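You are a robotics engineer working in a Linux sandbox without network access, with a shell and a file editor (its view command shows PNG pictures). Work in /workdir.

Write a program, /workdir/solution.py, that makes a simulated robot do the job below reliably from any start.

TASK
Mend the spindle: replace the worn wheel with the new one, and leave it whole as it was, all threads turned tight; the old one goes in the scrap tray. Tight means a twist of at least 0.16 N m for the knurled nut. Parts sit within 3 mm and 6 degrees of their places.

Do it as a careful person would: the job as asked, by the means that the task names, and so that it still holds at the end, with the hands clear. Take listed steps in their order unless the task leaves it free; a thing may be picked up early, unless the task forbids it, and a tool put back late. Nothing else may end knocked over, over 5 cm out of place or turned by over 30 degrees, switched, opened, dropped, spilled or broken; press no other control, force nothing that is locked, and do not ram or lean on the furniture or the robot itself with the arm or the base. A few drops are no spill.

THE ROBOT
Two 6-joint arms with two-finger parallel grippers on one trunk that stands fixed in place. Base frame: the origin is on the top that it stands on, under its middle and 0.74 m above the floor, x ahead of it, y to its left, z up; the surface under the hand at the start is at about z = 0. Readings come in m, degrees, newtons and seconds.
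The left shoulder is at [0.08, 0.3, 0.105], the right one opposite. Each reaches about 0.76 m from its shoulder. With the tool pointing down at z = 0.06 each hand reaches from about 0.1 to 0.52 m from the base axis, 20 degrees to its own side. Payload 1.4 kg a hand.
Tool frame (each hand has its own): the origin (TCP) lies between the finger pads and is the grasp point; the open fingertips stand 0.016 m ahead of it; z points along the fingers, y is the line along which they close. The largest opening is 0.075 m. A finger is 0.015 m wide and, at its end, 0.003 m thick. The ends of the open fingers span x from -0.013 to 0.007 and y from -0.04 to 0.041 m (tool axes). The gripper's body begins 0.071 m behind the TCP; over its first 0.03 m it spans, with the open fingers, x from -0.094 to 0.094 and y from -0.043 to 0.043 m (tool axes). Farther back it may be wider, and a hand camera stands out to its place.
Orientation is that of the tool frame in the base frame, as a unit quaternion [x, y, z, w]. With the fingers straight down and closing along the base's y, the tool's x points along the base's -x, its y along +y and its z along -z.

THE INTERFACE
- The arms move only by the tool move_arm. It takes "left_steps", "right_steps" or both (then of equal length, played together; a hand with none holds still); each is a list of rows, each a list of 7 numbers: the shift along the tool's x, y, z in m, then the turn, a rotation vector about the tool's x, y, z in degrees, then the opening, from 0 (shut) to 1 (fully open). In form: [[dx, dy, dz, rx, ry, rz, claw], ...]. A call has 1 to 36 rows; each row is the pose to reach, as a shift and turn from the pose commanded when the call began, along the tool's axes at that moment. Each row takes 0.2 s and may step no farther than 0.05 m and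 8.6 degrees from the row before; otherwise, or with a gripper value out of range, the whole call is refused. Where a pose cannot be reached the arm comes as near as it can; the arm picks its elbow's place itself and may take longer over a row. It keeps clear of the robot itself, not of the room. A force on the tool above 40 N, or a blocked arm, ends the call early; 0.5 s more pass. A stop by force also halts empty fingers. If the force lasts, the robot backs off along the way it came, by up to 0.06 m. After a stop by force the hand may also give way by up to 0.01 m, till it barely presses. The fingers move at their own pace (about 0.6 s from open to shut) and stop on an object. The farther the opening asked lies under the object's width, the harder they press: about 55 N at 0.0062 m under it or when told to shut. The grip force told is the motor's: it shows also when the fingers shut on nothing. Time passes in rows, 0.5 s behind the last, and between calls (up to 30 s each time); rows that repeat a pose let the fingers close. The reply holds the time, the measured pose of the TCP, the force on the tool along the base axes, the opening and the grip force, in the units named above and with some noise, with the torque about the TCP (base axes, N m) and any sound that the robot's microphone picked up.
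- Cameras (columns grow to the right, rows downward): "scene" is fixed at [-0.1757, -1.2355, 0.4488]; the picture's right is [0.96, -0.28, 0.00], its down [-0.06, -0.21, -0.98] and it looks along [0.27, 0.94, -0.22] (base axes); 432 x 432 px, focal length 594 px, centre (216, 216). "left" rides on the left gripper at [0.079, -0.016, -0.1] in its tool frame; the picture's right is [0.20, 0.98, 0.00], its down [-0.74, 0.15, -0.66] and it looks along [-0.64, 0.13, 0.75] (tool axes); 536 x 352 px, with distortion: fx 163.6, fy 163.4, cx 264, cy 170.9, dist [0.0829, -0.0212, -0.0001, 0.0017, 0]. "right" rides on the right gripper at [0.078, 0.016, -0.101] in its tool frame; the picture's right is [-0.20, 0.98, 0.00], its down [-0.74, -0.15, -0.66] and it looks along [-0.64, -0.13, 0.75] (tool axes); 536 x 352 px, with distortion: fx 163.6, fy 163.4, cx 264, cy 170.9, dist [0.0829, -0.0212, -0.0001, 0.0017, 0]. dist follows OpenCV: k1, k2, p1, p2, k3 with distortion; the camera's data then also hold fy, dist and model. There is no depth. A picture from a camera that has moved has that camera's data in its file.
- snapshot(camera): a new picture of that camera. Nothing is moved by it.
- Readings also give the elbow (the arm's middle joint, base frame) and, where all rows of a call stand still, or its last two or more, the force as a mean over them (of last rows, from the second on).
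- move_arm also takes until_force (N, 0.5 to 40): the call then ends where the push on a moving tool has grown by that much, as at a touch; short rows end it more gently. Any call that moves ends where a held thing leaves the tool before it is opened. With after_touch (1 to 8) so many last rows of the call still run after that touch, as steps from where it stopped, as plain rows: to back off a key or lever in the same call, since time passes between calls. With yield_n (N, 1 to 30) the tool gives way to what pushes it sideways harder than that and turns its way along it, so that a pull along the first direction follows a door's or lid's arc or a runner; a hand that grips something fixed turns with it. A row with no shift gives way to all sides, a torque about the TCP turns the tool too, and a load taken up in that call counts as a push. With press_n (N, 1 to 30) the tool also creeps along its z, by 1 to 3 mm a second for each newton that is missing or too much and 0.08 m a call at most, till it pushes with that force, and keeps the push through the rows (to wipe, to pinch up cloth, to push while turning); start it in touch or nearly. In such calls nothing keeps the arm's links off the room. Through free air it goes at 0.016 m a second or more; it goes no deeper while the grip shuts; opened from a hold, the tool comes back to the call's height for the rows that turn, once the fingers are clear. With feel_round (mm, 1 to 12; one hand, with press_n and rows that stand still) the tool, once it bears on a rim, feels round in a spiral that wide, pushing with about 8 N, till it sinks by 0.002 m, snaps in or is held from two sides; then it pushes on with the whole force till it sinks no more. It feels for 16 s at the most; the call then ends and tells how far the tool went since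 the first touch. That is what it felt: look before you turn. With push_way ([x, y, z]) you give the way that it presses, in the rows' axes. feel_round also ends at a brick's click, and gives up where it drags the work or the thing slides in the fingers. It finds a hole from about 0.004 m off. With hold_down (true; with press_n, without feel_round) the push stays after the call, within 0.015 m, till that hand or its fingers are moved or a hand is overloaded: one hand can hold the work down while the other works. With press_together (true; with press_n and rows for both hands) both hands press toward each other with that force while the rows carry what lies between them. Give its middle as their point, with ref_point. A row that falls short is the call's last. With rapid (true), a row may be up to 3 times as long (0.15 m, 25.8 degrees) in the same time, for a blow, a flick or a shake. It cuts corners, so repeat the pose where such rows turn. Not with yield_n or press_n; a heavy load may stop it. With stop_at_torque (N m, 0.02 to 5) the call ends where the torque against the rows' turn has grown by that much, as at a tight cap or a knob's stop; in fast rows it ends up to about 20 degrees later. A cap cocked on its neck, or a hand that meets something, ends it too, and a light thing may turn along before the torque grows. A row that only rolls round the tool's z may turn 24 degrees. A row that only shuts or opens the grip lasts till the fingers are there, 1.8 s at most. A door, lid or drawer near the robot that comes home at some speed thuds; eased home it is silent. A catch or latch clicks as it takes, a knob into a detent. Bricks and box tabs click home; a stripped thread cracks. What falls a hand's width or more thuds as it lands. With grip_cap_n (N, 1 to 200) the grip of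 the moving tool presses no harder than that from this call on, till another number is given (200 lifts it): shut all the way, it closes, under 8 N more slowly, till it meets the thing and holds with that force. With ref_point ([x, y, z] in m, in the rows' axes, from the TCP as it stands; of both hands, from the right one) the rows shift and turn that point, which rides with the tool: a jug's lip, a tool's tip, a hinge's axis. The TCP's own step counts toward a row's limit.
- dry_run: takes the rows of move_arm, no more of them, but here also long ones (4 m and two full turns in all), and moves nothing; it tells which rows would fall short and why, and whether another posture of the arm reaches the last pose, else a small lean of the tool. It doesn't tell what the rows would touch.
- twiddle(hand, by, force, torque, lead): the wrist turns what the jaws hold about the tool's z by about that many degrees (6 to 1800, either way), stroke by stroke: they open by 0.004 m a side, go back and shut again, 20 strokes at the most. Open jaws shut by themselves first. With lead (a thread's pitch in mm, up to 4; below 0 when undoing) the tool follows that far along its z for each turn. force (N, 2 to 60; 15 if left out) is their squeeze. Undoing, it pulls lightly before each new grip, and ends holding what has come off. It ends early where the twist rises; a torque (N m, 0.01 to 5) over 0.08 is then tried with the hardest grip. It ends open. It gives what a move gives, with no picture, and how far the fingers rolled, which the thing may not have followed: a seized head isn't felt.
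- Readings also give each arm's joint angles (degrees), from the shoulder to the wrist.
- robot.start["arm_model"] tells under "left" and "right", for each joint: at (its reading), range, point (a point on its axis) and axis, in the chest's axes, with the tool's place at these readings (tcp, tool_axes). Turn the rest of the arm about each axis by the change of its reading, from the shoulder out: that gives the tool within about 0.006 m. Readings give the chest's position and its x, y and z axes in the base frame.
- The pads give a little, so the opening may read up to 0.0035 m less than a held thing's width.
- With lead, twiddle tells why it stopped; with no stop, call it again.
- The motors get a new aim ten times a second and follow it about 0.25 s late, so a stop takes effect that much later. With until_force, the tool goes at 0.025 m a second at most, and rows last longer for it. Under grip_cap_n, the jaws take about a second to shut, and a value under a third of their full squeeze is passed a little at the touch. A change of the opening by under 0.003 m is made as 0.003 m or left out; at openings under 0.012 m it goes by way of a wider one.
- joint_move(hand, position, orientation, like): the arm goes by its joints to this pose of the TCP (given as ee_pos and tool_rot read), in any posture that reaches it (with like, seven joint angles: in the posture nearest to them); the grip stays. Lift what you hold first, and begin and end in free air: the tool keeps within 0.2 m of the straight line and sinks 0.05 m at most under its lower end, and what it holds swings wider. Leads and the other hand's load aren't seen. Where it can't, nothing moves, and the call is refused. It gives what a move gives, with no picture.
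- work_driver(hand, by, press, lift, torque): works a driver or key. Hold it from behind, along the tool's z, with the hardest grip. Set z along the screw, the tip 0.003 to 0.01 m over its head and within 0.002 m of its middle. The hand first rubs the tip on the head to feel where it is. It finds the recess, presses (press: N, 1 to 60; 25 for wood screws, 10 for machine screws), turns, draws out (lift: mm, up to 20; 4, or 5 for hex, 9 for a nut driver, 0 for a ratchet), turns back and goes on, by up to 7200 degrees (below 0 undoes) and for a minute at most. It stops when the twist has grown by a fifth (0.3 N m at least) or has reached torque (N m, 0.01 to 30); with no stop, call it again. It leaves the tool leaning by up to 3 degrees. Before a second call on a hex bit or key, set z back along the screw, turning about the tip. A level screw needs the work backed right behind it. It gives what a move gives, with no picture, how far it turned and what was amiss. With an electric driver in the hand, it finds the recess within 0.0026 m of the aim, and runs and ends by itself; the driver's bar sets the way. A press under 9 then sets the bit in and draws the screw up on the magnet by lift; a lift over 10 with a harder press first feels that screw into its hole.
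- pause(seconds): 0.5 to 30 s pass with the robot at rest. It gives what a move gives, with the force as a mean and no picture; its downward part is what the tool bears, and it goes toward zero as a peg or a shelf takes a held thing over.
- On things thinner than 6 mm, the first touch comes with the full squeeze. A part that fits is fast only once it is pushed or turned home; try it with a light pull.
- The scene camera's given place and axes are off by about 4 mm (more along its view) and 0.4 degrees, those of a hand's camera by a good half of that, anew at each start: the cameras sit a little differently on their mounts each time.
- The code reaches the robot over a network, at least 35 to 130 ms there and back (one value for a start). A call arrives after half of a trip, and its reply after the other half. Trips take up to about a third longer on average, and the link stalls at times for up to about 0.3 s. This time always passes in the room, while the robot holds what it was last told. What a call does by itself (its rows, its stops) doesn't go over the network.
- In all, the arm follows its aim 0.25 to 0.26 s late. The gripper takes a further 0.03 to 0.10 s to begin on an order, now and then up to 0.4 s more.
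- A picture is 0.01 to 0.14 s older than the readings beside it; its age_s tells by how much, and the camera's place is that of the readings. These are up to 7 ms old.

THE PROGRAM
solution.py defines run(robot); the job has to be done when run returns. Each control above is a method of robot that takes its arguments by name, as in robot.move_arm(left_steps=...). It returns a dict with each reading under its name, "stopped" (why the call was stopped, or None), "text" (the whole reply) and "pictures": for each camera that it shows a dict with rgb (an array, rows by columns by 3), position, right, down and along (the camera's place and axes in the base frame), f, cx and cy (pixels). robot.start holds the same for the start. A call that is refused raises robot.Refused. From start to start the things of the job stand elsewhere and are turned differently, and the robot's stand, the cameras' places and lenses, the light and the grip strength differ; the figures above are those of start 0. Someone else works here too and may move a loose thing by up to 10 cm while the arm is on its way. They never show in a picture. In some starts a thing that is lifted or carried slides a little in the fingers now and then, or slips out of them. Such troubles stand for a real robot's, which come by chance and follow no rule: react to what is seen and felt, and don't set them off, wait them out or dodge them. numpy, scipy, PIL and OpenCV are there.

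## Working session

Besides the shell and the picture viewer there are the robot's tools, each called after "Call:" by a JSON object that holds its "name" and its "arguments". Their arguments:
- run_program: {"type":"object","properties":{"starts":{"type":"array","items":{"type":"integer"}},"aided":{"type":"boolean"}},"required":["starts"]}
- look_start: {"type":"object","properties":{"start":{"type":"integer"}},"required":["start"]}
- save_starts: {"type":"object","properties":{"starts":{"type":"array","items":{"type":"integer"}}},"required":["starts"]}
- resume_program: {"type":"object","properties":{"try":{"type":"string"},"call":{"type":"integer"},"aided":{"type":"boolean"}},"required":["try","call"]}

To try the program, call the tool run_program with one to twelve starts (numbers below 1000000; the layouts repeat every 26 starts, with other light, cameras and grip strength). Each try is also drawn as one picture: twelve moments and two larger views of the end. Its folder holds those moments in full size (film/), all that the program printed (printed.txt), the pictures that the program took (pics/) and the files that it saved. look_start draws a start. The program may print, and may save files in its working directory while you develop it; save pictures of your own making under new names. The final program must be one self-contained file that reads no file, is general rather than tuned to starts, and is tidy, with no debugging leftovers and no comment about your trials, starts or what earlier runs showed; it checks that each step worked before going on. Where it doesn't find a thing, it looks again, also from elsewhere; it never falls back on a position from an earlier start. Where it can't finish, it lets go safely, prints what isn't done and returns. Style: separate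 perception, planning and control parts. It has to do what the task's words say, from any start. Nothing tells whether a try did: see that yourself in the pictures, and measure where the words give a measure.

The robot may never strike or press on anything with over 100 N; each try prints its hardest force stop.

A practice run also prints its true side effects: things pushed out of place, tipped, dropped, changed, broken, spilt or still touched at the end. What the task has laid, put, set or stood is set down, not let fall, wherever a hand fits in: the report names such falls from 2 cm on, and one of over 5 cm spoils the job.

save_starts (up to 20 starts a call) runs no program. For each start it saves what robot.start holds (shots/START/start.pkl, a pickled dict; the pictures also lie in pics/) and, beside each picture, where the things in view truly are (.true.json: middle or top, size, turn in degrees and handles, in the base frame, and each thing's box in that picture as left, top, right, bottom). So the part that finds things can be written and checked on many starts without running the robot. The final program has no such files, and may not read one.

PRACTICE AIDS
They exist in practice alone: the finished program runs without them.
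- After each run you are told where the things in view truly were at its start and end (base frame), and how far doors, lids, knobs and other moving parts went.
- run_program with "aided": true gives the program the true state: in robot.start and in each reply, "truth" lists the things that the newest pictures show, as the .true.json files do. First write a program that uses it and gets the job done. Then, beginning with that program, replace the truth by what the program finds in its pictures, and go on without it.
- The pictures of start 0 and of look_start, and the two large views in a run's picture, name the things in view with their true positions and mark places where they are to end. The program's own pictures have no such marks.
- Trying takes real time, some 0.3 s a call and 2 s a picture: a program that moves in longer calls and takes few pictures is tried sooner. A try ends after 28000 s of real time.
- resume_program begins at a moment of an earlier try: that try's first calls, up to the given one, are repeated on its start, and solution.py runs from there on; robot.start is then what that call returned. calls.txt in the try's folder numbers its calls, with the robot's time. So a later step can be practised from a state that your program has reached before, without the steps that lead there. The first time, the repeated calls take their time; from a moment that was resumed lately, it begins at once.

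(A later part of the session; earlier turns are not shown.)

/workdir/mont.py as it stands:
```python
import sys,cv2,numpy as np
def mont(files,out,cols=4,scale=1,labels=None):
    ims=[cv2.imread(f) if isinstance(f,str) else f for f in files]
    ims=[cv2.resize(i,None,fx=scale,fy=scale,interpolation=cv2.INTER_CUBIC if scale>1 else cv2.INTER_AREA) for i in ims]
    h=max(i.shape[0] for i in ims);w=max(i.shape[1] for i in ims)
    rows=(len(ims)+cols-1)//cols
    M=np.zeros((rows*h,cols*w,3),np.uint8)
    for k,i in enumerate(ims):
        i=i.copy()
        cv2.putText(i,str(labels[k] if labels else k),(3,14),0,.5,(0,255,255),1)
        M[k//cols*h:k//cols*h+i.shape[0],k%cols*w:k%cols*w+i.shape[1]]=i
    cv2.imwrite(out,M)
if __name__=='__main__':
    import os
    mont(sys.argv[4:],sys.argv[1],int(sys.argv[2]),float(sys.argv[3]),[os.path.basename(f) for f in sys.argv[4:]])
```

View /workdir/v/a.png

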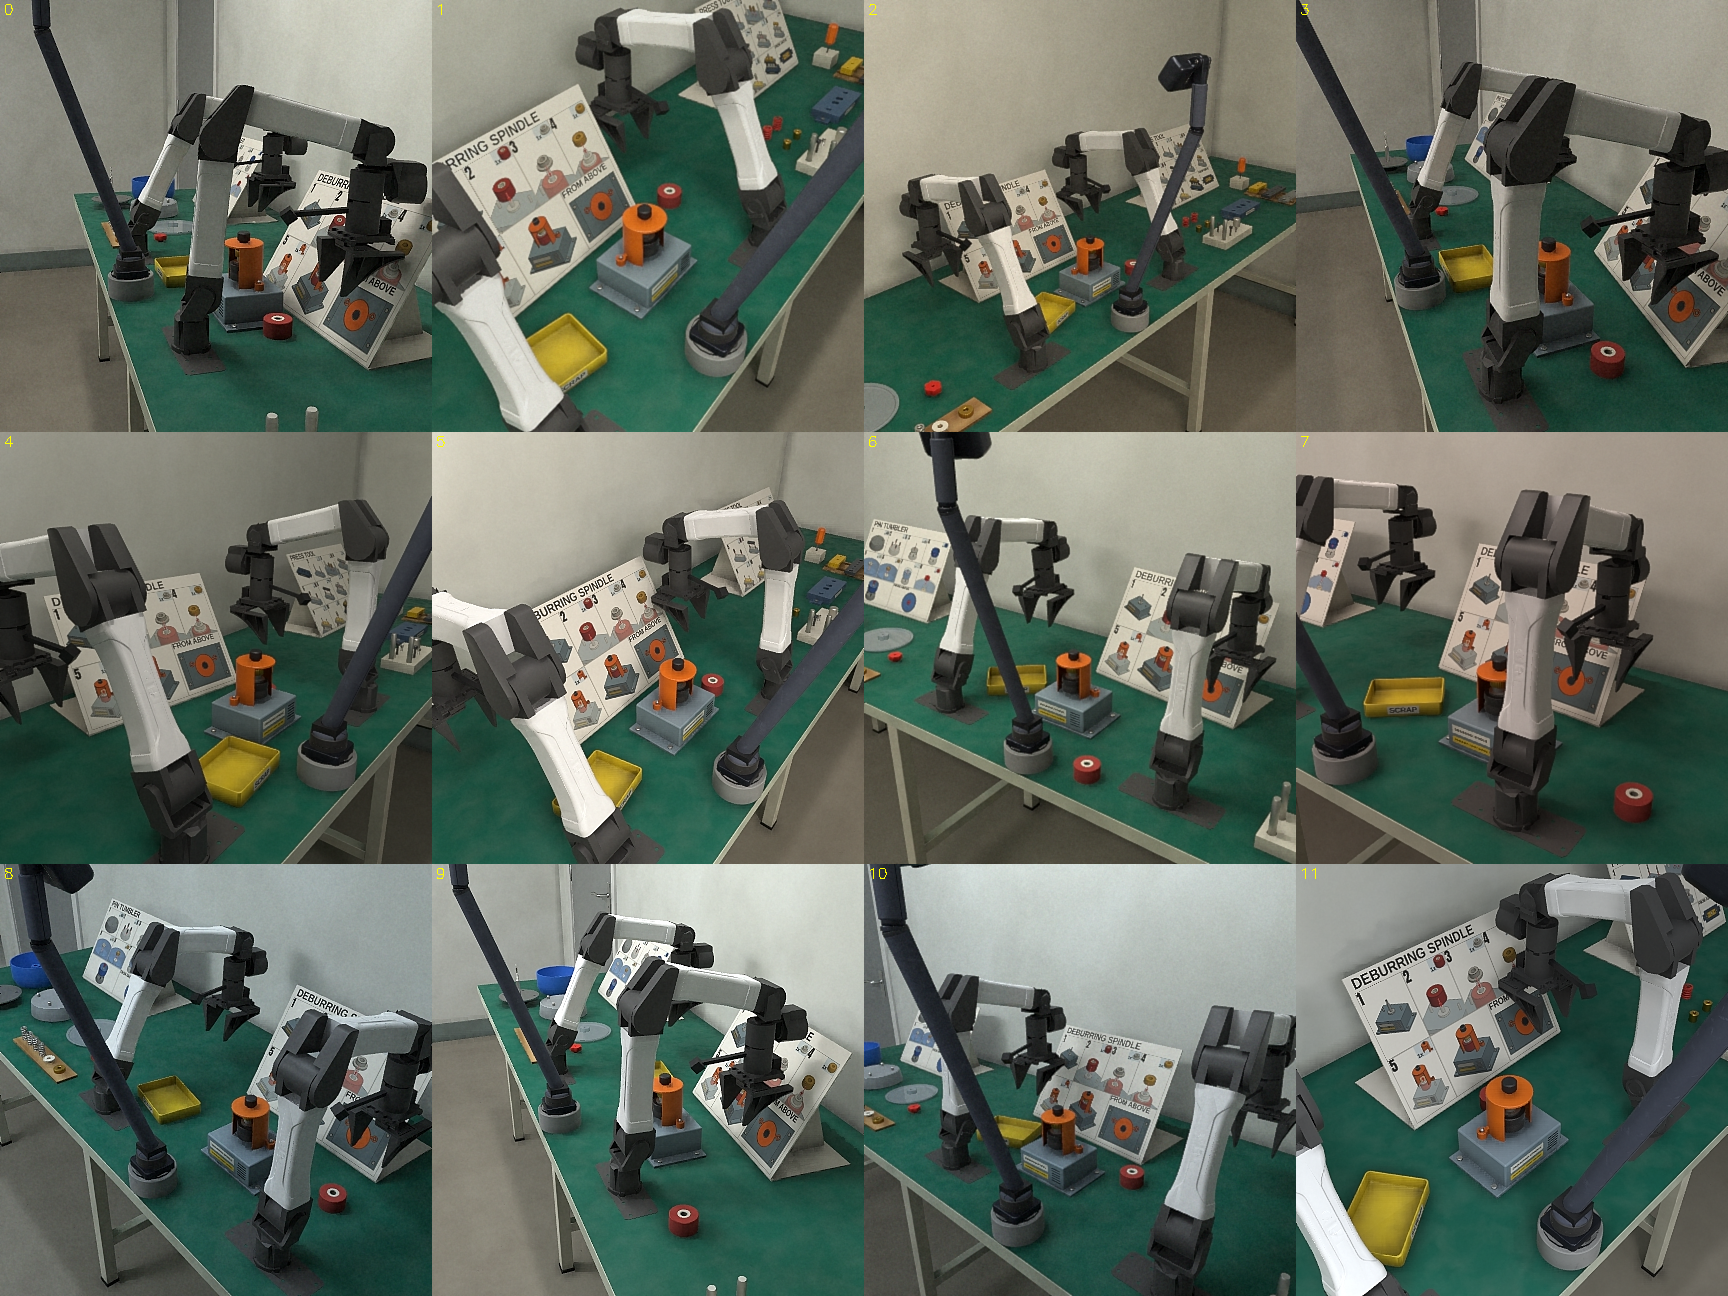

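View /workdir/v/b.png

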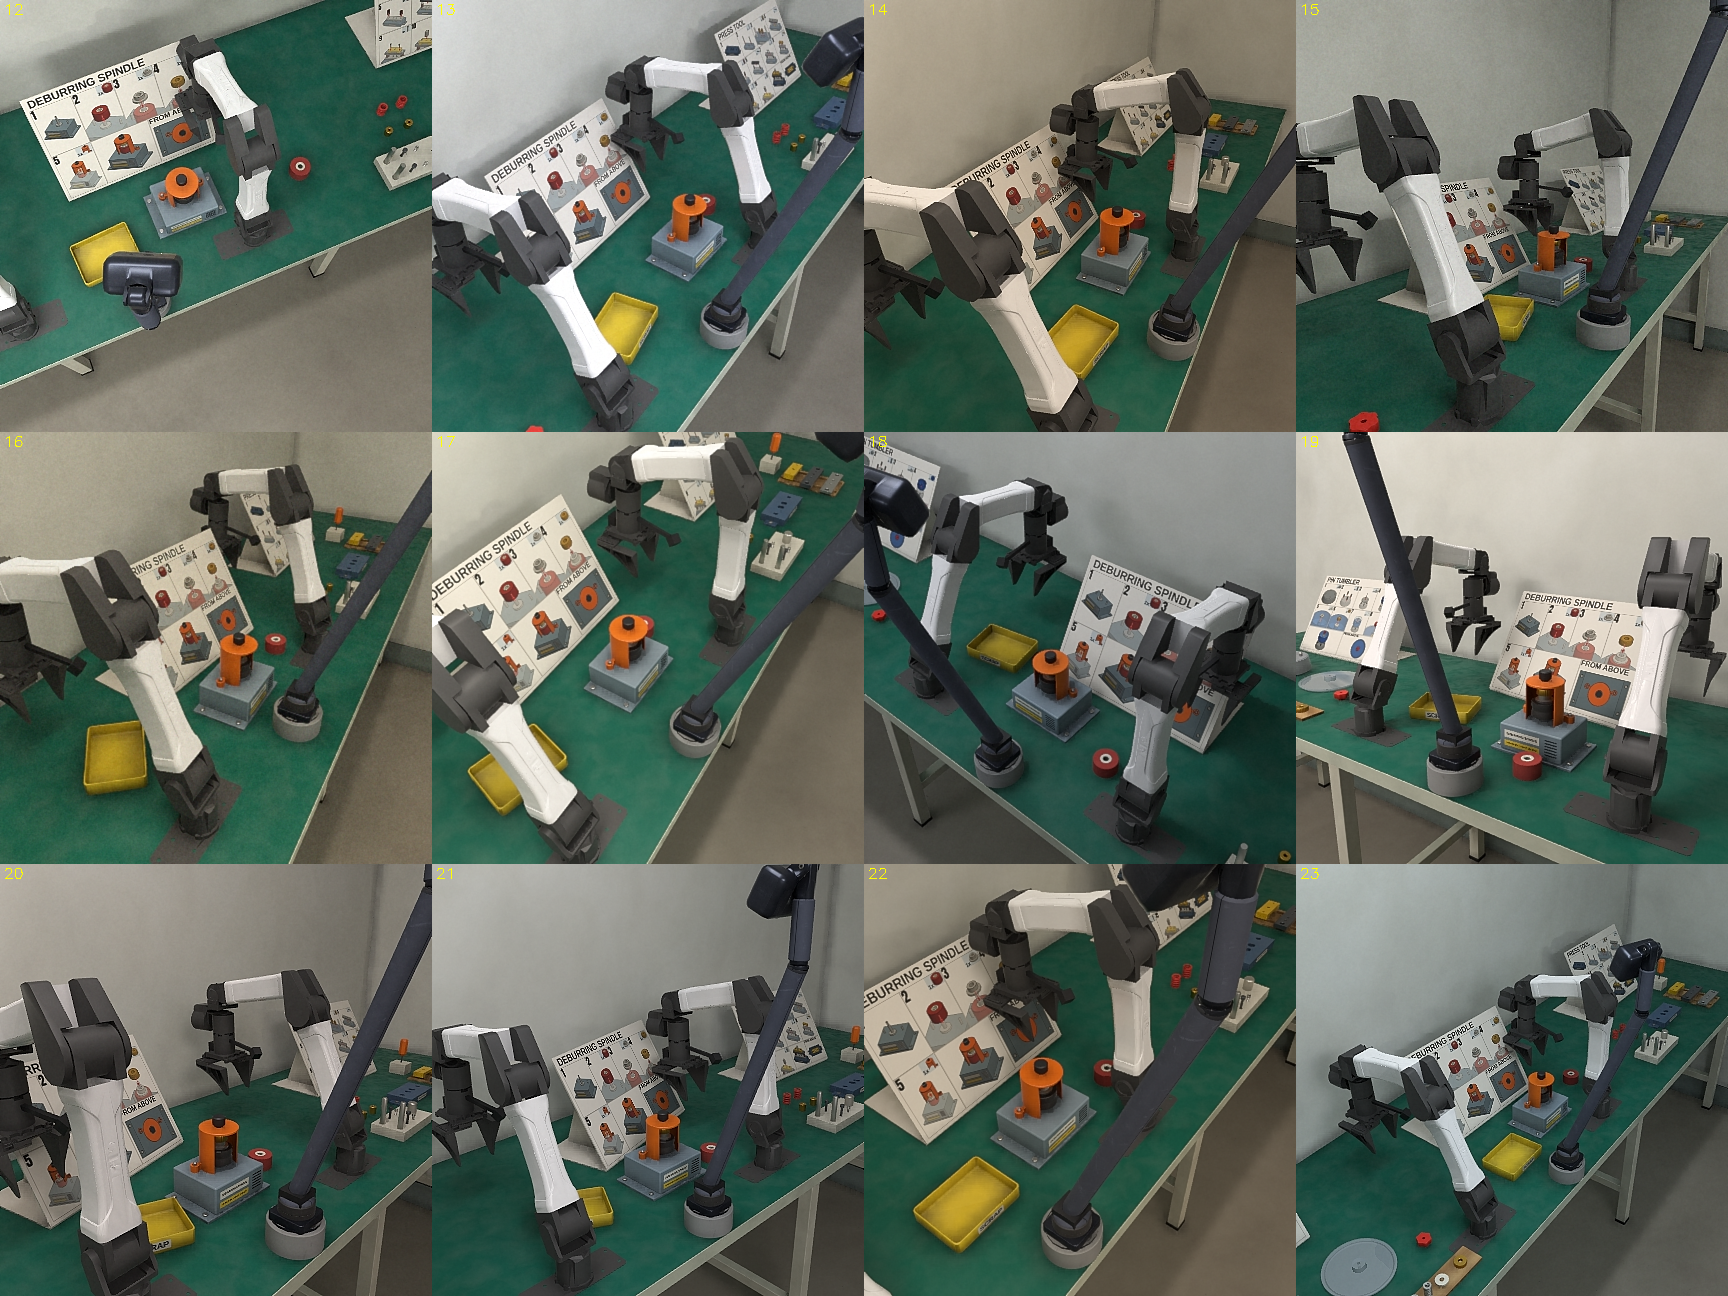

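View /workdir/v/c.png

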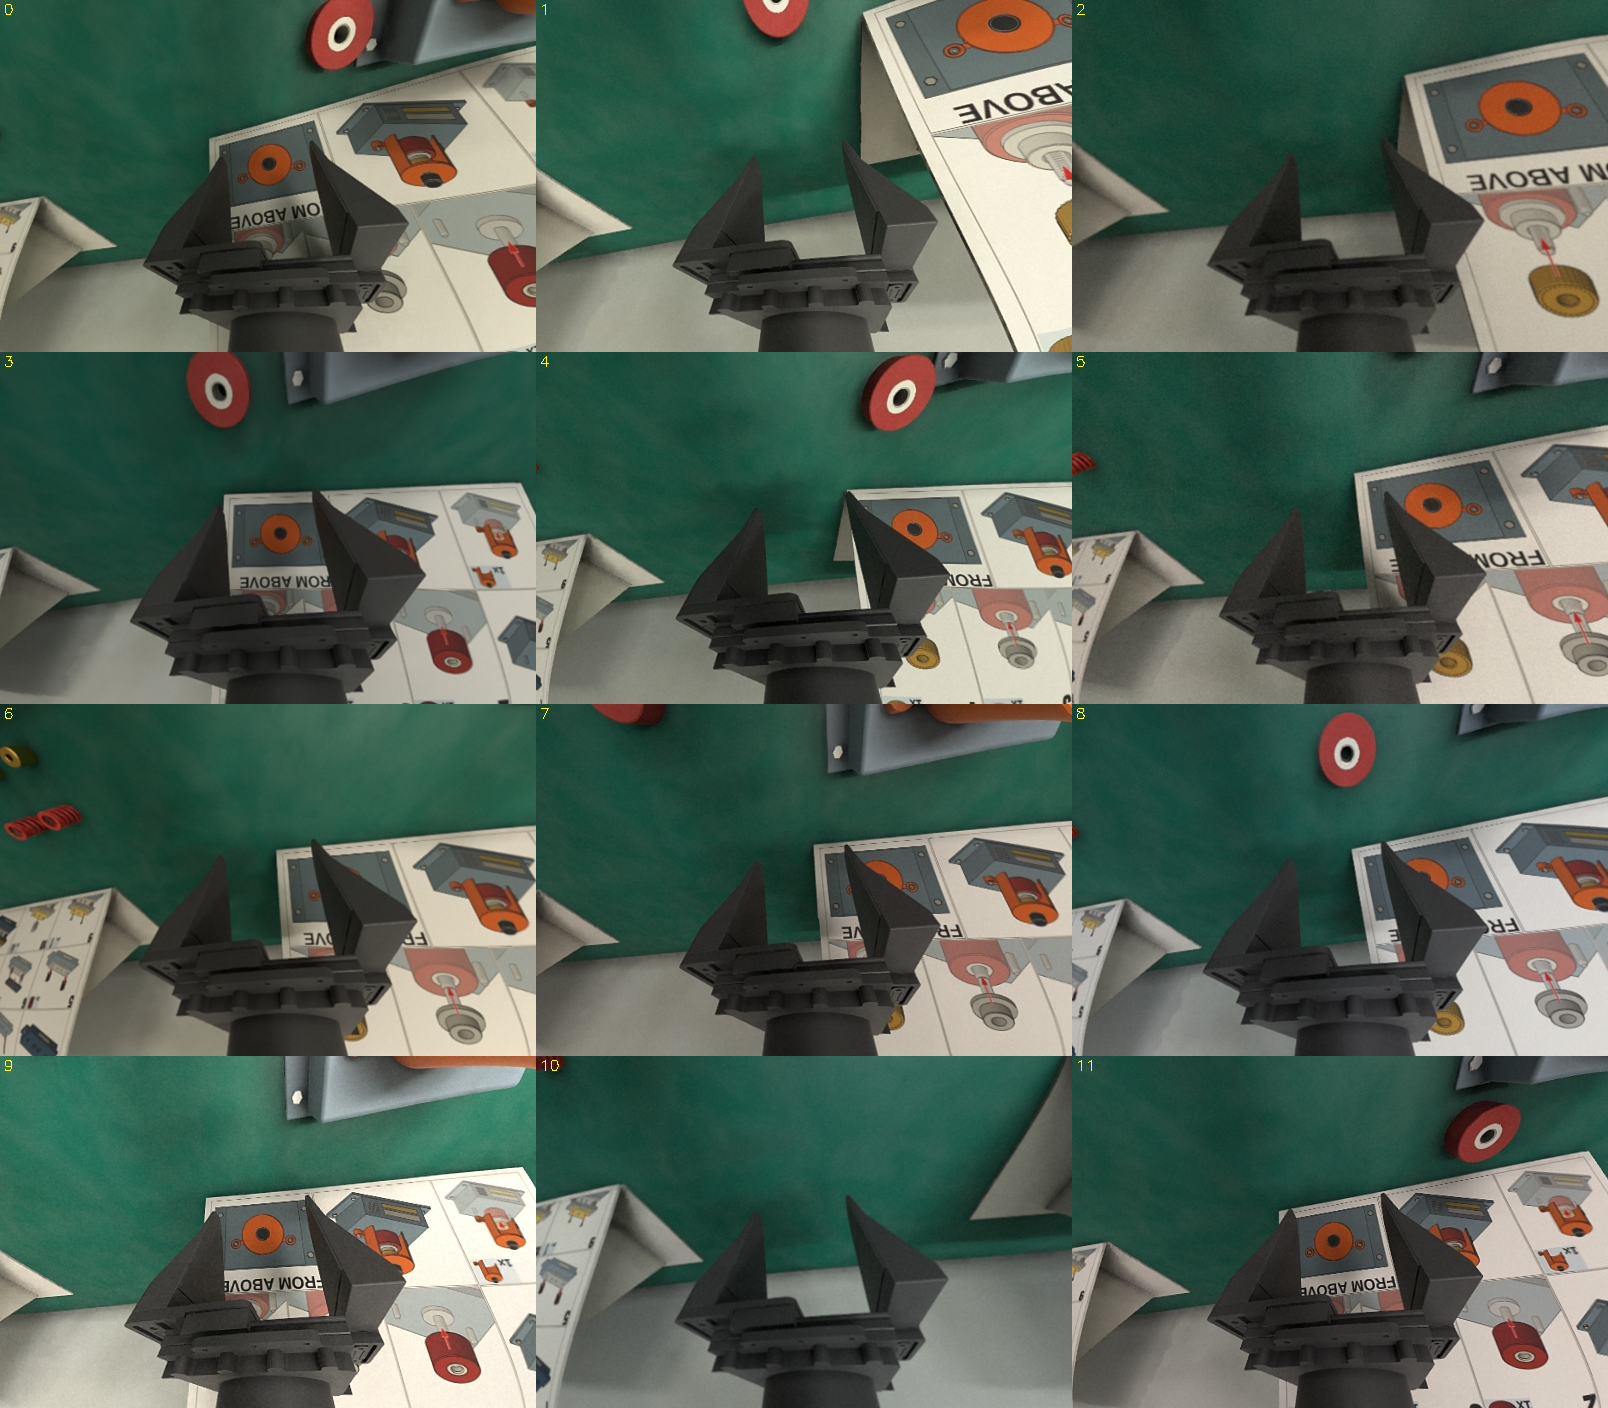

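```bash
cd /workdir; python3 -c "
from mont import *
import json
ims=[];L=[]
for s in range(32):
    T=json.load(open(f'shots/{s}/pics/000_scene.true.json'))['things']
    for t in T:
        if t['name']=='wheel guard' and 'box' in t:
            b=t['box'];h=b[3]-b[1]
            if h<62: continue
            im=cv2.imread(f'shots/{s}/pics/000_scene.png')
            cx=(b[0]+b[2])//2;cy=(b[1]+b[3])//2+15
            ims.append(im[cy-60:cy+60,cx-60:cx+60]);L.append(s)
mont(ims[:12],'v/a.png',4,3.5,L)
for t in json.load(open('shots/1/pics/000_scene.true.json'))['things']: print(t)
im=cv2.imread('shots/11/pics/000_scene.png')[30:270,20:290]
im2=cv2.imread('shots/9/pics/000_right.png')[::-1,::-1][0:250,0:340]
mont([im,im2],'v/b.png',2,3)
"
```

```text
{'name': 'new wheel', 'centre': [0.294, -0.287, 0.016], 'size': [0.054, 0.054, 0.032], 'yaw': -103.0, 'tilt': 0, 'foot_top_z': [0.0, 0.032], 'box': [225, 184, 250, 209]}
{'name': 'wheel flange', 'centre': [0.2, -0.07, 0.113], 'size': [0.038, 0.038, 0.014], 'yaw': -90.0, 'tilt': 0, 'foot_top_z': [0.106, 0.12], 'box': [211, 232, 223, 242]}
{'name': 'wheel guard', 'centre': [0.2, -0.07, 0.117], 'size': [0.118, 0.078, 0.105], 'yaw': -90.0, 'tilt': 0, 'foot_top_z': [0.064, 0.169], 'box': [184, 204, 235, 267]}
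{'name': 'worn wheel', 'centre': [0.2, -0.07, 0.09], 'size': [0.054, 0.054, 0.032], 'yaw': -90.0, 'tilt': 0, 'foot_top_z': [0.074, 0.106], 'box': [211, 231, 227, 258]}
{'name': 'scrap', 'top': [0.197, 0.185, 0.004], 'size': [0.144, 0.104], 'yaw': -101.0}
{'name': 'scrap tray', 'centre': [0.197, 0.185, 0.015], 'size': [0.15, 0.11, 0.03], 'yaw': -101.0, 'tilt': 0, 'foot_top_z': [0.0, 0.03], 'box': [94, 313, 175, 393]}
{'name': 'leaflet', 'centre': [0.419, -0.002, 0.133], 'size': [0.42, 0.193, 0.265], 'yaw': -90.0, 'tilt': 0, 'foot_top_z': [0.0, 0.265], 'box': [0, 84, 203, 318]}
{'name': 'die spring', 'centre': [0.245, -0.665, 0.015], 'size': [0.023, 0.023, 0.03], 'yaw': -90.0, 'tilt': 0, 'foot_top_z': [0.0, 0.03], 'box': [331, 126, 340, 140]}
{'name': 'guide pillar', 'centre': [0.099, -0.595, 0.053], 'size': [0.014, 0.014, 0.09], 'yaw': -90.0, 'tilt': 0, 'foot_top_z': [0.008, 0.098], 'box': [374, 133, 386, 162]}
{'name': 'die bush', 'centre': [0.18, -0.65, 0.011], 'size': [0.02, 0.02, 0.022], 'yaw': -90.0, 'tilt': 0, 'foot_top_z': [0.0, 0.022], 'box': [350, 139, 360, 150]}
```

View /workdir/v/a.png

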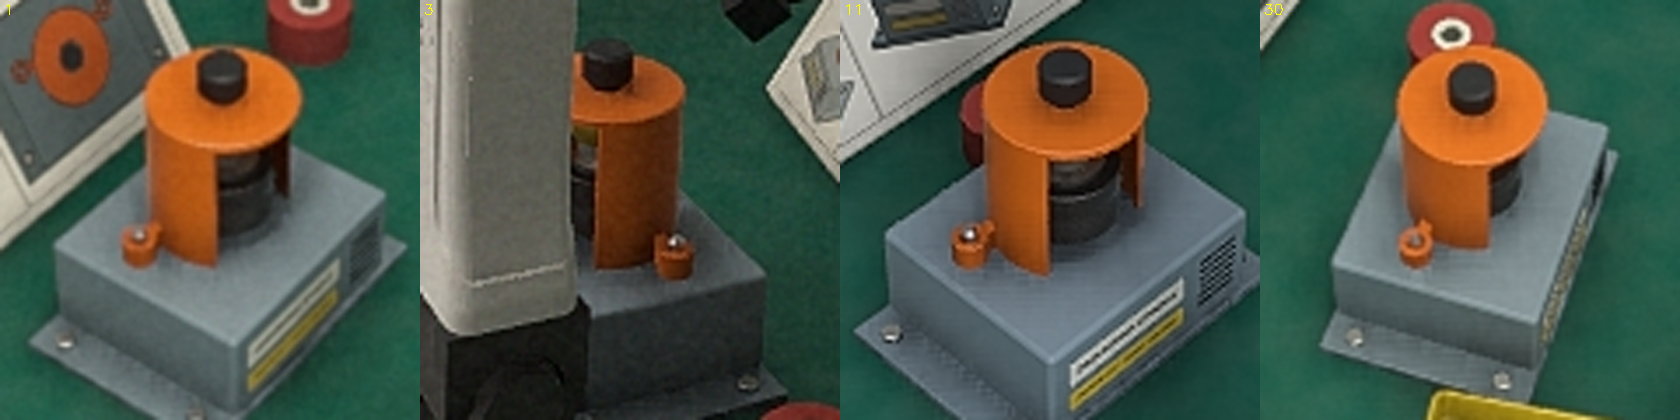

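View /workdir/v/b.png

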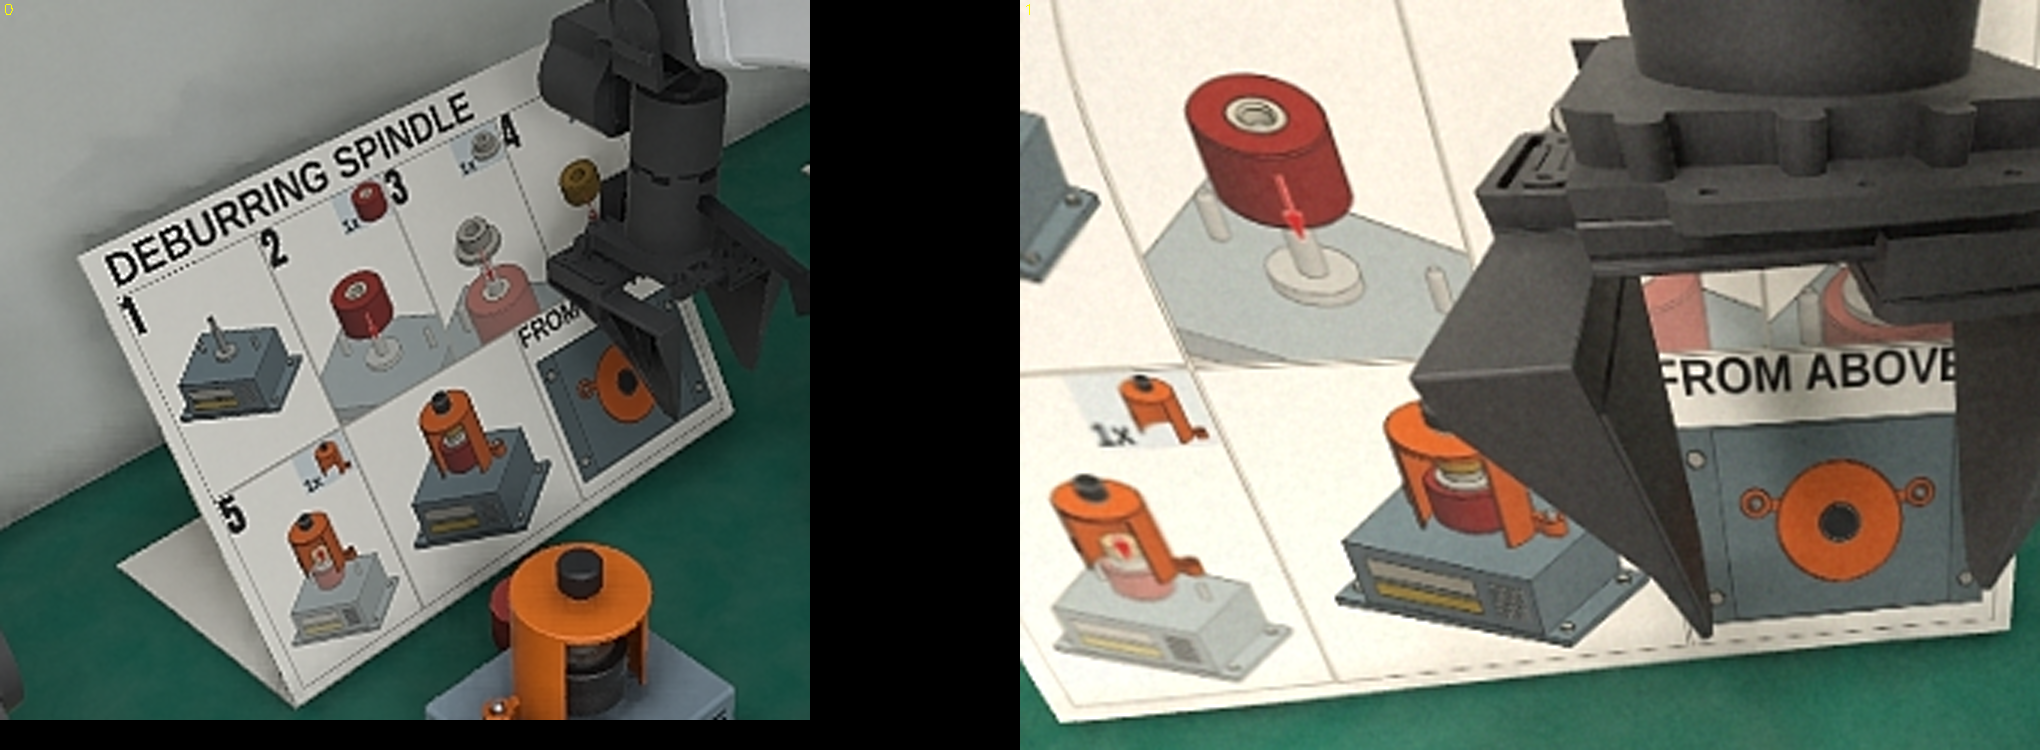

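```bash
cd /workdir; cat > kin.py <<'E'
import numpy as np,pickle
from scipy.spatial.transform import Rotation as Rot
from scipy.optimize import least_squares
st=pickle.load(open('/workdir/shots/0/start.pkl','rb'))
class Kin:
    def __init__(s,m,chest):
        s.at=np.array(m['at']);s.rng=np.array(m['range']);s.pt=np.array(m['point'])+chest;s.ax=np.array(m['axis'])
        s.tcp=np.array(m['tcp'])+chest;s.R=np.array(m['tool_axes']).T
    def fk(s,q,all=False):
        R=np.eye(3);t=np.zeros(3);P=[];A=[]
        for i in range(7):
            P.append(R@s.pt[i]+t);A.append(R@s.ax[i])
            if i==2: continue
            r=Rot.from_rotvec(s.ax[i]/np.linalg.norm(s.ax[i])*np.radians(q[i]-s.at[i])).as_matrix()
            t=t+R@(s.pt[i]-r@s.pt[i]);R=R@r
        if all: return R@s.tcp+t,R@s.R,np.array(P),np.array(A)
        return R@s.tcp+t,R@s.R
K={h:Kin(st['arm_model'][h],np.array(st['chest position'])) for h in('left','right')}
if __name__=='__main__':
    np.set_printoptions(precision=4,suppress=True)
    for h in K:
        for x in K[h].fk([0,0,0,90,0,90,0],True): print(x)
    for s in range(1,8):
        s2=pickle.load(open(f'shots/{s}/start.pkl','rb'))
        print(K['right'].fk(s2['right_joint angles'])[0]-s2['right_ee_pos'],s2['chest position'])
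E
python3 kin.py
```

```text
[0.5654 0.2999 0.385 ]
[[-0.     -0.      1.    ]
 [ 0.0001  1.      0.    ]
 [-1.      0.     -0.    ]]
[[0.0601 0.2999 0.0641]
 [0.0801 0.2999 0.105 ]
 [0.0801 0.2999 0.105 ]
 [0.0801 0.2999 0.3691]
 [0.3251 0.2999 0.429 ]
 [0.3991 0.2998 0.4685]
 [0.4344 0.2999 0.429 ]]
[[ 0.      0.     -1.    ]
 [ 0.      1.      0.    ]
 [ 0.      0.      0.    ]
 [ 0.      1.      0.    ]
 [ 0.      1.     -0.    ]
 [ 0.0001 -0.      1.    ]
 [-1.     -0.      0.    ]]
[ 0.5655 -0.3001  0.385 ]
[[-0.0001 -0.0001  1.    ]
 [ 0.0001  1.      0.    ]
 [-1.      0.0001 -0.    ]]
[[ 0.0601 -0.3001  0.0641]
 [ 0.0801 -0.3001  0.105 ]
 [ 0.0801 -0.3001  0.105 ]
 [ 0.0801 -0.3001  0.3691]
 [ 0.3251 -0.3001  0.429 ]
 [ 0.3991 -0.3     0.4685]
 [ 0.4345 -0.3001  0.429 ]]
[[ 0.      0.      1.    ]
 [-0.0001  1.      0.    ]
 [ 0.      0.      0.    ]
 [-0.0001  1.      0.    ]
 [-0.0001  1.     -0.    ]
 [-0.0001  0.     -1.    ]
 [ 1.      0.     -0.    ]]
[ 0.0004  0.     -0.0003] [0.0, -0.0, 0.105]
[ 0.0001 -0.0005  0.0002] [-0.0001, 0.0001, 0.1051]
[ 0.0002  0.     -0.0001] [-0.0001, -0.0, 0.1047]
[-0.0002 -0.0006  0.0001] [-0.0001, -0.0, 0.1051]
[ 0.0001  0.0004 -0.0001] [0.0, -0.0002, 0.1051]
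[-0.0001 -0.0003  0.0002] [0.0, -0.0001, 0.105]
[ 0.0002 -0.0002  0.0001] [-0.0003, -0.0001, 0.1051]
```

```bash
cd /workdir; mkdir -p src; cat > src/base0.py <<'E'
import numpy as np, cv2, pickle, time
from scipy.spatial.transform import Rotation as Rot
np.set_printoptions(precision=4,suppress=True,linewidth=160)
def rotv(v): return Rot.from_rotvec(v).as_matrix()
def logr(R): return Rot.from_matrix(R).as_rotvec()
def rz(a): return rotv([0,0,np.radians(a)])
def ry(a): return rotv([0,np.radians(a),0])
def rx(a): return rotv([np.radians(a),0,0])
DOWN=np.diag([-1.,1,-1])
def tool(az,tilt,roll=0): return rz(az)@ry(-tilt)@DOWN@rz(roll)
BASE={'left':np.array([.06,.3,0]),'right':np.array([.06,-.3,0])}
def azim(h,p): d=np.array(p)-BASE[h]; return np.degrees(np.arctan2(d[1],d[0]))
LOG=[]
class Arm:
    def __init__(s,robot,h):
        s.r=robot;s.h=h;s.last=robot.start;s.p,s.R=s.pose();s.claw=s.last[h+'_width']/.075 if s.last[h+'_gripper_force']<3 else 0
        s.claw=min(1,s.claw)
    def pose(s): return np.array(s.last[s.h+'_ee_pos']),Rot.from_quat(s.last[s.h+'_tool_rot']).as_matrix()
    def note(s,r,tag):
        s.last=r;p,R=s.pose()
        print(tag,'t',r['clock'],'cmd',s.p,'err mm',((p-s.p)*1e3).round(1),'deg',np.degrees(logr(R@s.R.T)).round(1),'F',r[s.h+'_wrist_force'],'T',r[s.h+'_wrist_torque'],'w',r[s.h+'_width'],r[s.h+'_gripper_force'],'q',r[s.h+'_joint angles'],r['stopped'],list(r.get('pictures',{})))
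        LOG.append(dict(tag=tag,h=s.h,cmd=(s.p.copy(),s.R.copy()),r=r))
    def go(s,p=None,R=None,claw=None,step=.03,hold=0,tag='go',**kw):
        p=s.p if p is None else np.array(p,float);R=s.R if R is None else R
        if claw is not None: s.claw=claw
        d=s.R.T@(p-s.p);w=np.degrees(logr(s.R.T@R))
        n=max(1,int(np.ceil(np.linalg.norm(d)/step)),int(np.ceil(np.linalg.norm(w)/8)))
        rows=[[*map(float,d*k/n),*map(float,w*k/n),float(s.claw)] for k in range(1,n+1)]
        rows+=[rows[-1]]*hold
        r=s.r.move_arm(**{s.h+'_steps':rows},**kw);s.p=p;s.R=R;s.note(r,tag);return r
    def snap(s,tag='snap',cam=None):
        r=s.r.snapshot(camera=cam or s.h);LOG.append(dict(tag=tag,h=s.h,cmd=(s.p.copy(),s.R.copy()),r=r));return r
def save(): pickle.dump(LOG,open('log.pkl','wb'))
E
cat > src/e1.py <<'E'
def run(robot):
    a=Arm(robot,'right');S=np.array([.2,-.07,0]);az=azim('right',S)
    r=a.go(tag='still');print(r['text'],r.keys())
    a.go([.3,-.28,.2],tool(5,30))
    R=tool(az,35)
    a.go(S+[0,0,.24],R)
    r=a.snap();print(r['text'],r.keys(),r['pictures']['right'].keys())
    print(robot.dry_run(right_steps=[[0,0,0,0,0,0,1],[0,0,0,0,-40,0,1]])['text'])
    r=robot.joint_move(hand='right',position=list(a.p),orientation=list(Rot.from_matrix(a.R).as_quat()));print(r['text']);a.note(r,'jm')
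    a.go(S+[0,0,.2],R)
    a.go(S+[0,0,.175],R)
    a.snap();a.snap(cam='scene')
    save()
E
cat src/base0.py src/e1.py > solution.py
```

```text
(no output)
```

Call:
{"name": "run_program", "arguments": {"starts": [1], "aided": true}}

```text
start 1: the program ran to its end; ended at 8 s after 10 calls; force stops 0; side effects: none; picture: runs/003_start1/film.png
truly, at the start (base frame, m): new wheel middle [0.294, -0.287, 0.016], turned -103.0 degrees; wheel flange middle [0.2, -0.07, 0.113], turned -90.0 degrees; wheel guard middle [0.2, -0.07, 0.117], turned -90.0 degrees; worn wheel middle [0.2, -0.07, 0.09], turned -90.0 degrees; scrap top [0.197, 0.185, 0.004], turned -101.0 degrees; scrap tray middle [0.197, 0.185, 0.015], turned -101.0 degrees; leaflet middle [0.419, -0.002, 0.133], turned -90.0 degrees; die spring middle [0.245, -0.665, 0.015], turned -90.0 degrees; guide pillar middle [0.099, -0.595, 0.053], turned -90.0 degrees; die bush middle [0.18, -0.65, 0.011], turned -90.0 degrees
truly, at the end (base frame, m): new wheel middle [0.294, -0.287, 0.016], turned -103.0 degrees; wheel flange middle [0.2, -0.07, 0.113], turned -90.0 degrees; wheel guard middle [0.2, -0.07, 0.117], turned -90.0 degrees; knurled nut middle [0.2, -0.07, 0.127], turned -90.0 degrees; worn wheel middle [0.2, -0.07, 0.09], turned -90.0 degrees; scrap top [0.197, 0.185, 0.004], turned -101.0 degrees; leaflet middle [0.419, -0.002, 0.133], turned -90.0 degrees; scrap tray middle [0.197, 0.185, 0.015], turned -101.0 degrees; lid knob middle [0.15, 0.52, 0.01], turned -90.0 degrees; tumbler lid middle [0.22, 0.665, 0.011], turned -90.0 degrees
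_elbow: [0.195, -0.299, 0.343]
right joints allow a turn about the tool's z of: [120.0, -120.0]
chest position: [0.0, -0.0, 0.105]
chest axes: [[1.0, 0.0, 0.0], [0.0, 1.0, 0.0], [0.0, 0.0, 1.0]] dict_keys(['stopped', 'text', 'clock', 'left_ee_pos', 'left_tool_rot', 'left_wrist_force', 'left_mean force', 'left_wrist_torque', 'left_width', 'left_gripper_force', 'left_joint angles', 'left_elbow', 'right_ee_pos', 'right_tool_rot', 'right_wrist_force', 'right_mean force', 'right_wrist_torque', 'right_width', 'right_gripper_force', 'right_joint angles', 'right_elbow', "right joints allow a turn about the tool's z of", 'chest position', 'chest axes', 'truth', 'pictures'])
go t 2.6 cmd [ 0.3  -0.28  0.2 ] err mm [ 0.2 -1.9  0.8] deg [ 0.1  0.1 -0.5] F [-0.8, -0.4, -0.8] T [-0.01, -0.05, -0.05] w 0.0749 0.1 q [4.2, -22.1, 0.0, 107.1, 65.1, 89.7, -0.3] None []
go t 4.9 cmd [ 0.2  -0.07  0.24] err mm [-0.1 -2.4 -2.1] deg [ 0.   0.4 -0.4] F [-0.4, -1.3, -2.0] T [-0.03, 0.0, 0.01] w 0.0749 0.0 q [58.2, -18.4, 0.0, 97.6, 66.0, 89.7, 0.1] None []
taken dict_keys(['stopped', 'text', 'taken', 'truth', 'pictures']) dict_keys(['position', 'right', 'down', 'along', 'f', 'cx', 'cy', 'fy', 'dist', 'model', 'age_s', 'rgb'])
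every row is in reach
clock: 6.0
left_ee_pos: [0.3965, 0.2967, 0.1172]
left_tool_rot: [0.0, 1.0, -0.003, -0.007]
left_wrist_force: [1.3, -0.7, 0.1]
left_wrist_torque: [0.0, 0.05, -0.01]
left_width: 0.0749
left_gripper_force: 0.0
left_joint angles: [0.4, 25.1, 0.0, 75.7, 80.0, 89.7, 0.3]
left_elbow: [0.1922, 0.2991, 0.3438]
right_ee_pos: [0.2001, -0.0714, 0.2387]
right_tool_rot: [-0.464, 0.833, 0.149, 0.261]
right_wrist_force: [0.3, -0.8, -1.2]
right_wrist_torque: [0.02, -0.01, 0.0]
right_width: 0.0749
right_gripper_force: 0.0
right_joint angles: [58.3, -18.2, 0.0, 97.3, 66.0, 89.7, 0.1]
right_elbow: [0.0271, -0.353, 0.3561]
chest position: [0.0, -0.0, 0.105]
chest axes: [[1.0, 0.0, 0.0], [0.0, 1.0, 0.0], [0.0, 0.0, 1.0]]
jm t 6.0 cmd [ 0.2  -0.07  0.24] err mm [ 0.1 -1.4 -1.3] deg [ 0.2  0.3 -0.3] F [0.3, -0.8, -1.2] T [0.02, -0.01, 0.0] w 0.0749 0.0 q [58.3, -18.2, 0.0, 97.3, 66.0, 89.7, 0.1] None []
go t 7.0 cmd [ 0.2  -0.07  0.2 ] err mm [1.2 0.7 0.9] deg [ 0.   0.2 -0.3] F [0.3, 0.5, 2.5] T [-0.02, 0.0, -0.01] w 0.0749 0.1 q [58.4, -20.6, 0.0, 108.1, 57.6, 89.8, 0.2] None []
go t 7.9 cmd [ 0.2   -0.07   0.175] err mm [0.  0.7 1.3] deg [ 0.   0.2 -0.2] F [0.8, 1.4, 1.4] T [-0.04, 0.03, 0.0] w 0.0749 0.0 q [58.7, -22.0, 0.0, 114.6, 52.5, 89.9, 0.4] None []
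```

```bash
cd /workdir; ls -R runs/003_start1; cat runs/003_start1/calls.txt | cut -c1-200; head -3 runs/003_start1/printed.txt; python3 mont.py v/a.png 2 1.6 runs/003_start1/pics/00[1-9]*.png
```

```text
runs/003_start1:
calls.txt
film
film.png
log.pkl
pics
printed.txt
solution.py

runs/003_start1/film:
00_0s.png
01_0s.png
02_5s.png
03_5s.png
04_5s.png
05_5s.png
06_8s.png
07_8s.png
08_8s.png
09_8s.png
10_8s.png
11_8s.png

runs/003_start1/pics:
000_left.json
000_left.png
000_right.json
000_right.png
000_scene.json
000_scene.png
004_right.json
004_right.png
010_right.json
010_right.png
011_scene.json
011_scene.png
1 0.8 s move_arm
2 2.6 s move_arm
3 4.9 s move_arm
4 5.0 s snapshot
5 5.2 s dry_run
6 6.0 s joint_move
7 7.0 s move_arm
8 7.9 s move_arm
9 8.0 s snapshot
10 8.2 s snapshot
still t 0.8 cmd [ 0.3967 -0.2966  0.1224] err mm [ 0.   0.2 -0.1] deg [ 0.1 -0.  -0. ] F [-0.1, 1.2, -0.1] T [0.0, -0.01, 0.01] w 0.0749 0.0 q [0.4, 25.9, 0.0, 73.6, 81.9, 89.7, 0.4] None []
clock: 0.8
left_ee_pos: [0.3965, 0.2967, 0.1172]
```

View /workdir/v/a.png

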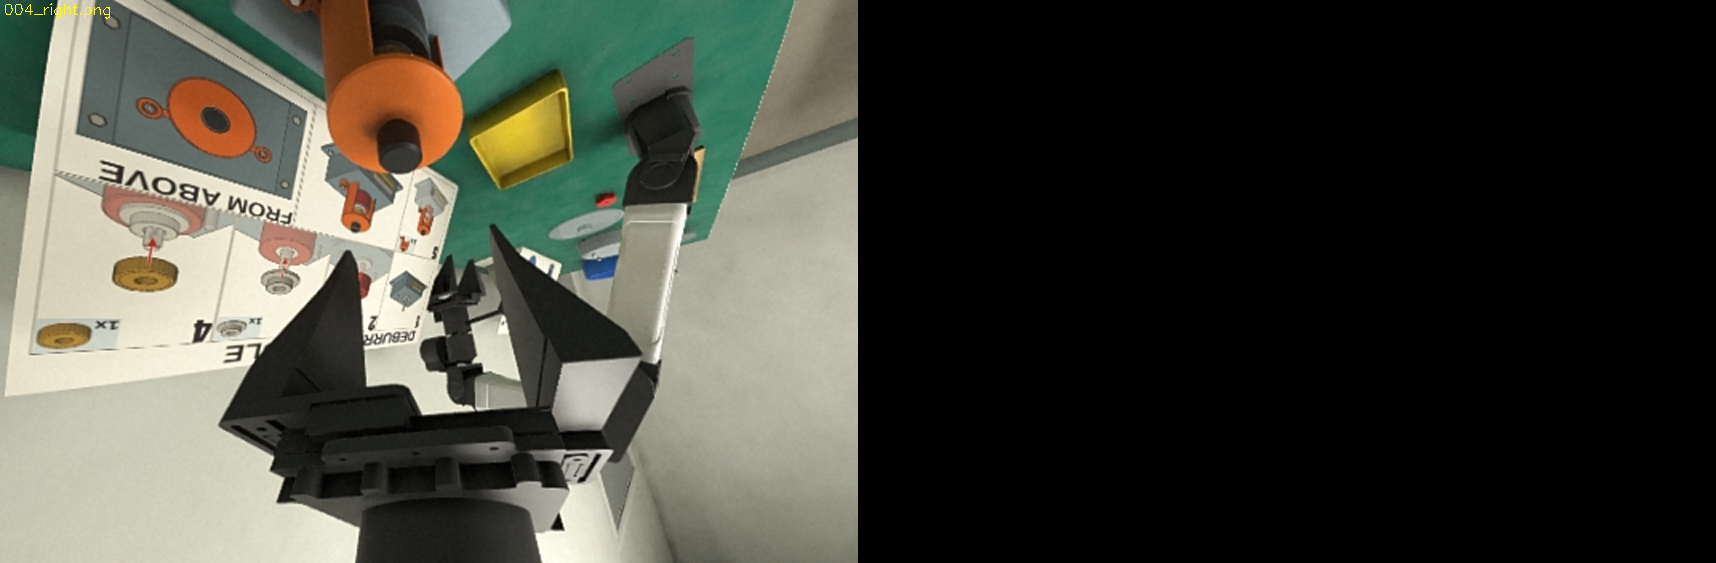

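```bash
cd /workdir; cat > dv.py <<'E'
import numpy as np,cv2,pickle,glob
from mont import mont
exec(open('/workdir/src/base0.py').read())
def load(n): return pickle.load(open(glob.glob(f'/workdir/runs/{n:03d}_*/log.pkl')[0],'rb'))
def pics(L): return [(e,c,p) for e in L for c,p in e['r'].get('pictures',{}).items()]
def camRT(p):
    R=np.array([p['right'],p['down'],p['along']]).T;u,_,v=np.linalg.svd(R);return u@v,np.array(p['position'])
def proj(p,X,RT=None):
    R,t=RT or camRT(p);c=(np.asarray(X,float)-t)@R;x=c[...,0]/c[...,2];y=c[...,1]/c[...,2]
    if 'dist' in p:
        k1,k2,p1,p2,k3=p['dist'];r=x*x+y*y;g=1+k1*r+k2*r*r+k3*r**3
        x,y=x*g+2*p1*x*y+p2*(r+2*x*x),y*g+p1*(r+2*y*y)+2*p2*x*y
    return np.stack([p['f']*x+p['cx'],p.get('fy',p['f'])*y+p['cy']],-1)
def circ(c,r,n=60): a=np.linspace(0,2*np.pi,n);return np.array(c)+r*np.c_[np.cos(a),np.sin(a),0*a]
def big(p,s): return cv2.resize(np.ascontiguousarray(p['rgb'][...,::-1]),None,fx=s,fy=s,interpolation=cv2.INTER_CUBIC)
def dots(im,uv,s,col=(0,255,0),r=1):
    for u in uv:
        if np.all(np.abs(u)<3000): cv2.circle(im,(int(round((u[0]+.5)*s-.5)),int(round((u[1]+.5)*s-.5))),r,col,-1)
E
python3 -c "
from dv import *
out=[]
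for e,c,p in pics(load(3)):
    im=big(p,2)
    for z,r in((.169,.012),(.15,.039),(.064,.039),(.106,.027)): dots(im,proj(p,circ([.2,-.07,z],r)),2)
    out.append(im[:560,250:800] if c!='scene' else im[100:660,200:750])
mont(out,'v/a.png',3)
"
```

```text
(no output)
```

View /workdir/v/a.png

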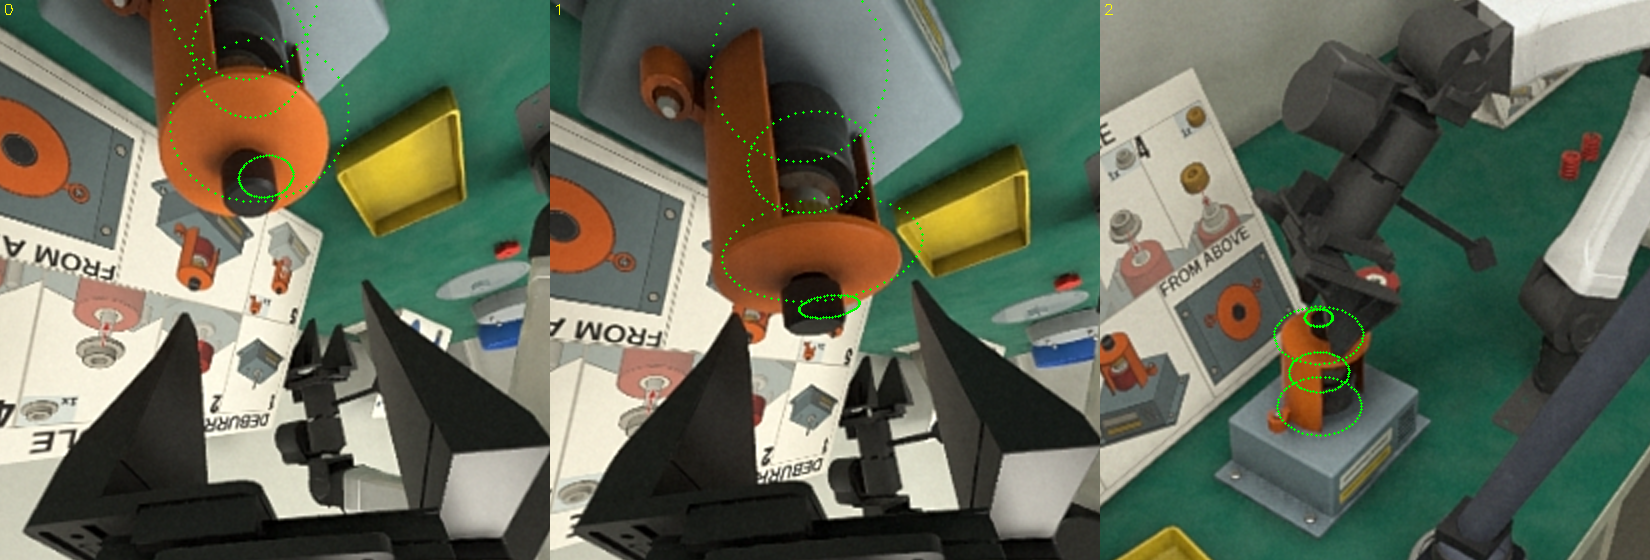

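```bash
cd /workdir; cat >> dv.py <<'E'
def rect(p,c,z,half=.12,res=.0005,RT=None,grid=.02):
    g=np.arange(-half,half,res);X,Y=np.meshgrid(-g,-g,indexing='ij')
    uv=proj(p,np.stack([X+c[0],Y+c[1],0*X+z],-1),RT).astype(np.float32)
    im=cv2.remap(np.ascontiguousarray(p['rgb'][...,::-1]),uv[...,0],uv[...,1],cv2.INTER_CUBIC)
    for x in np.arange(-10,11)*grid:
        for y in np.arange(-10,11)*grid: cv2.circle(im,(int(round((half-y)/res)),int(round((half-x)/res))),1 if x or y else 3,(0,255,255),-1)
    return im
def start(s): return pickle.load(open(f'/workdir/shots/{s}/start.pkl','rb'))
import json
def truth(s):
    T={}
    for c in ['scene','left','right']:
        for t in json.load(open(f'/workdir/shots/{s%26}/pics/000_{c}.true.json'))['things']: T[t['name']]=t
    return T
E
python3 -c "
from dv import *
out=[]
for z in (.064,.003):
  for s in (11,30,12):
    out.append(rect(start(s)['pictures']['scene'],truth(s)['wheel guard']['centre'],z))
mont(out,'v/a.png',3)
"
```

```text
(no output)
```

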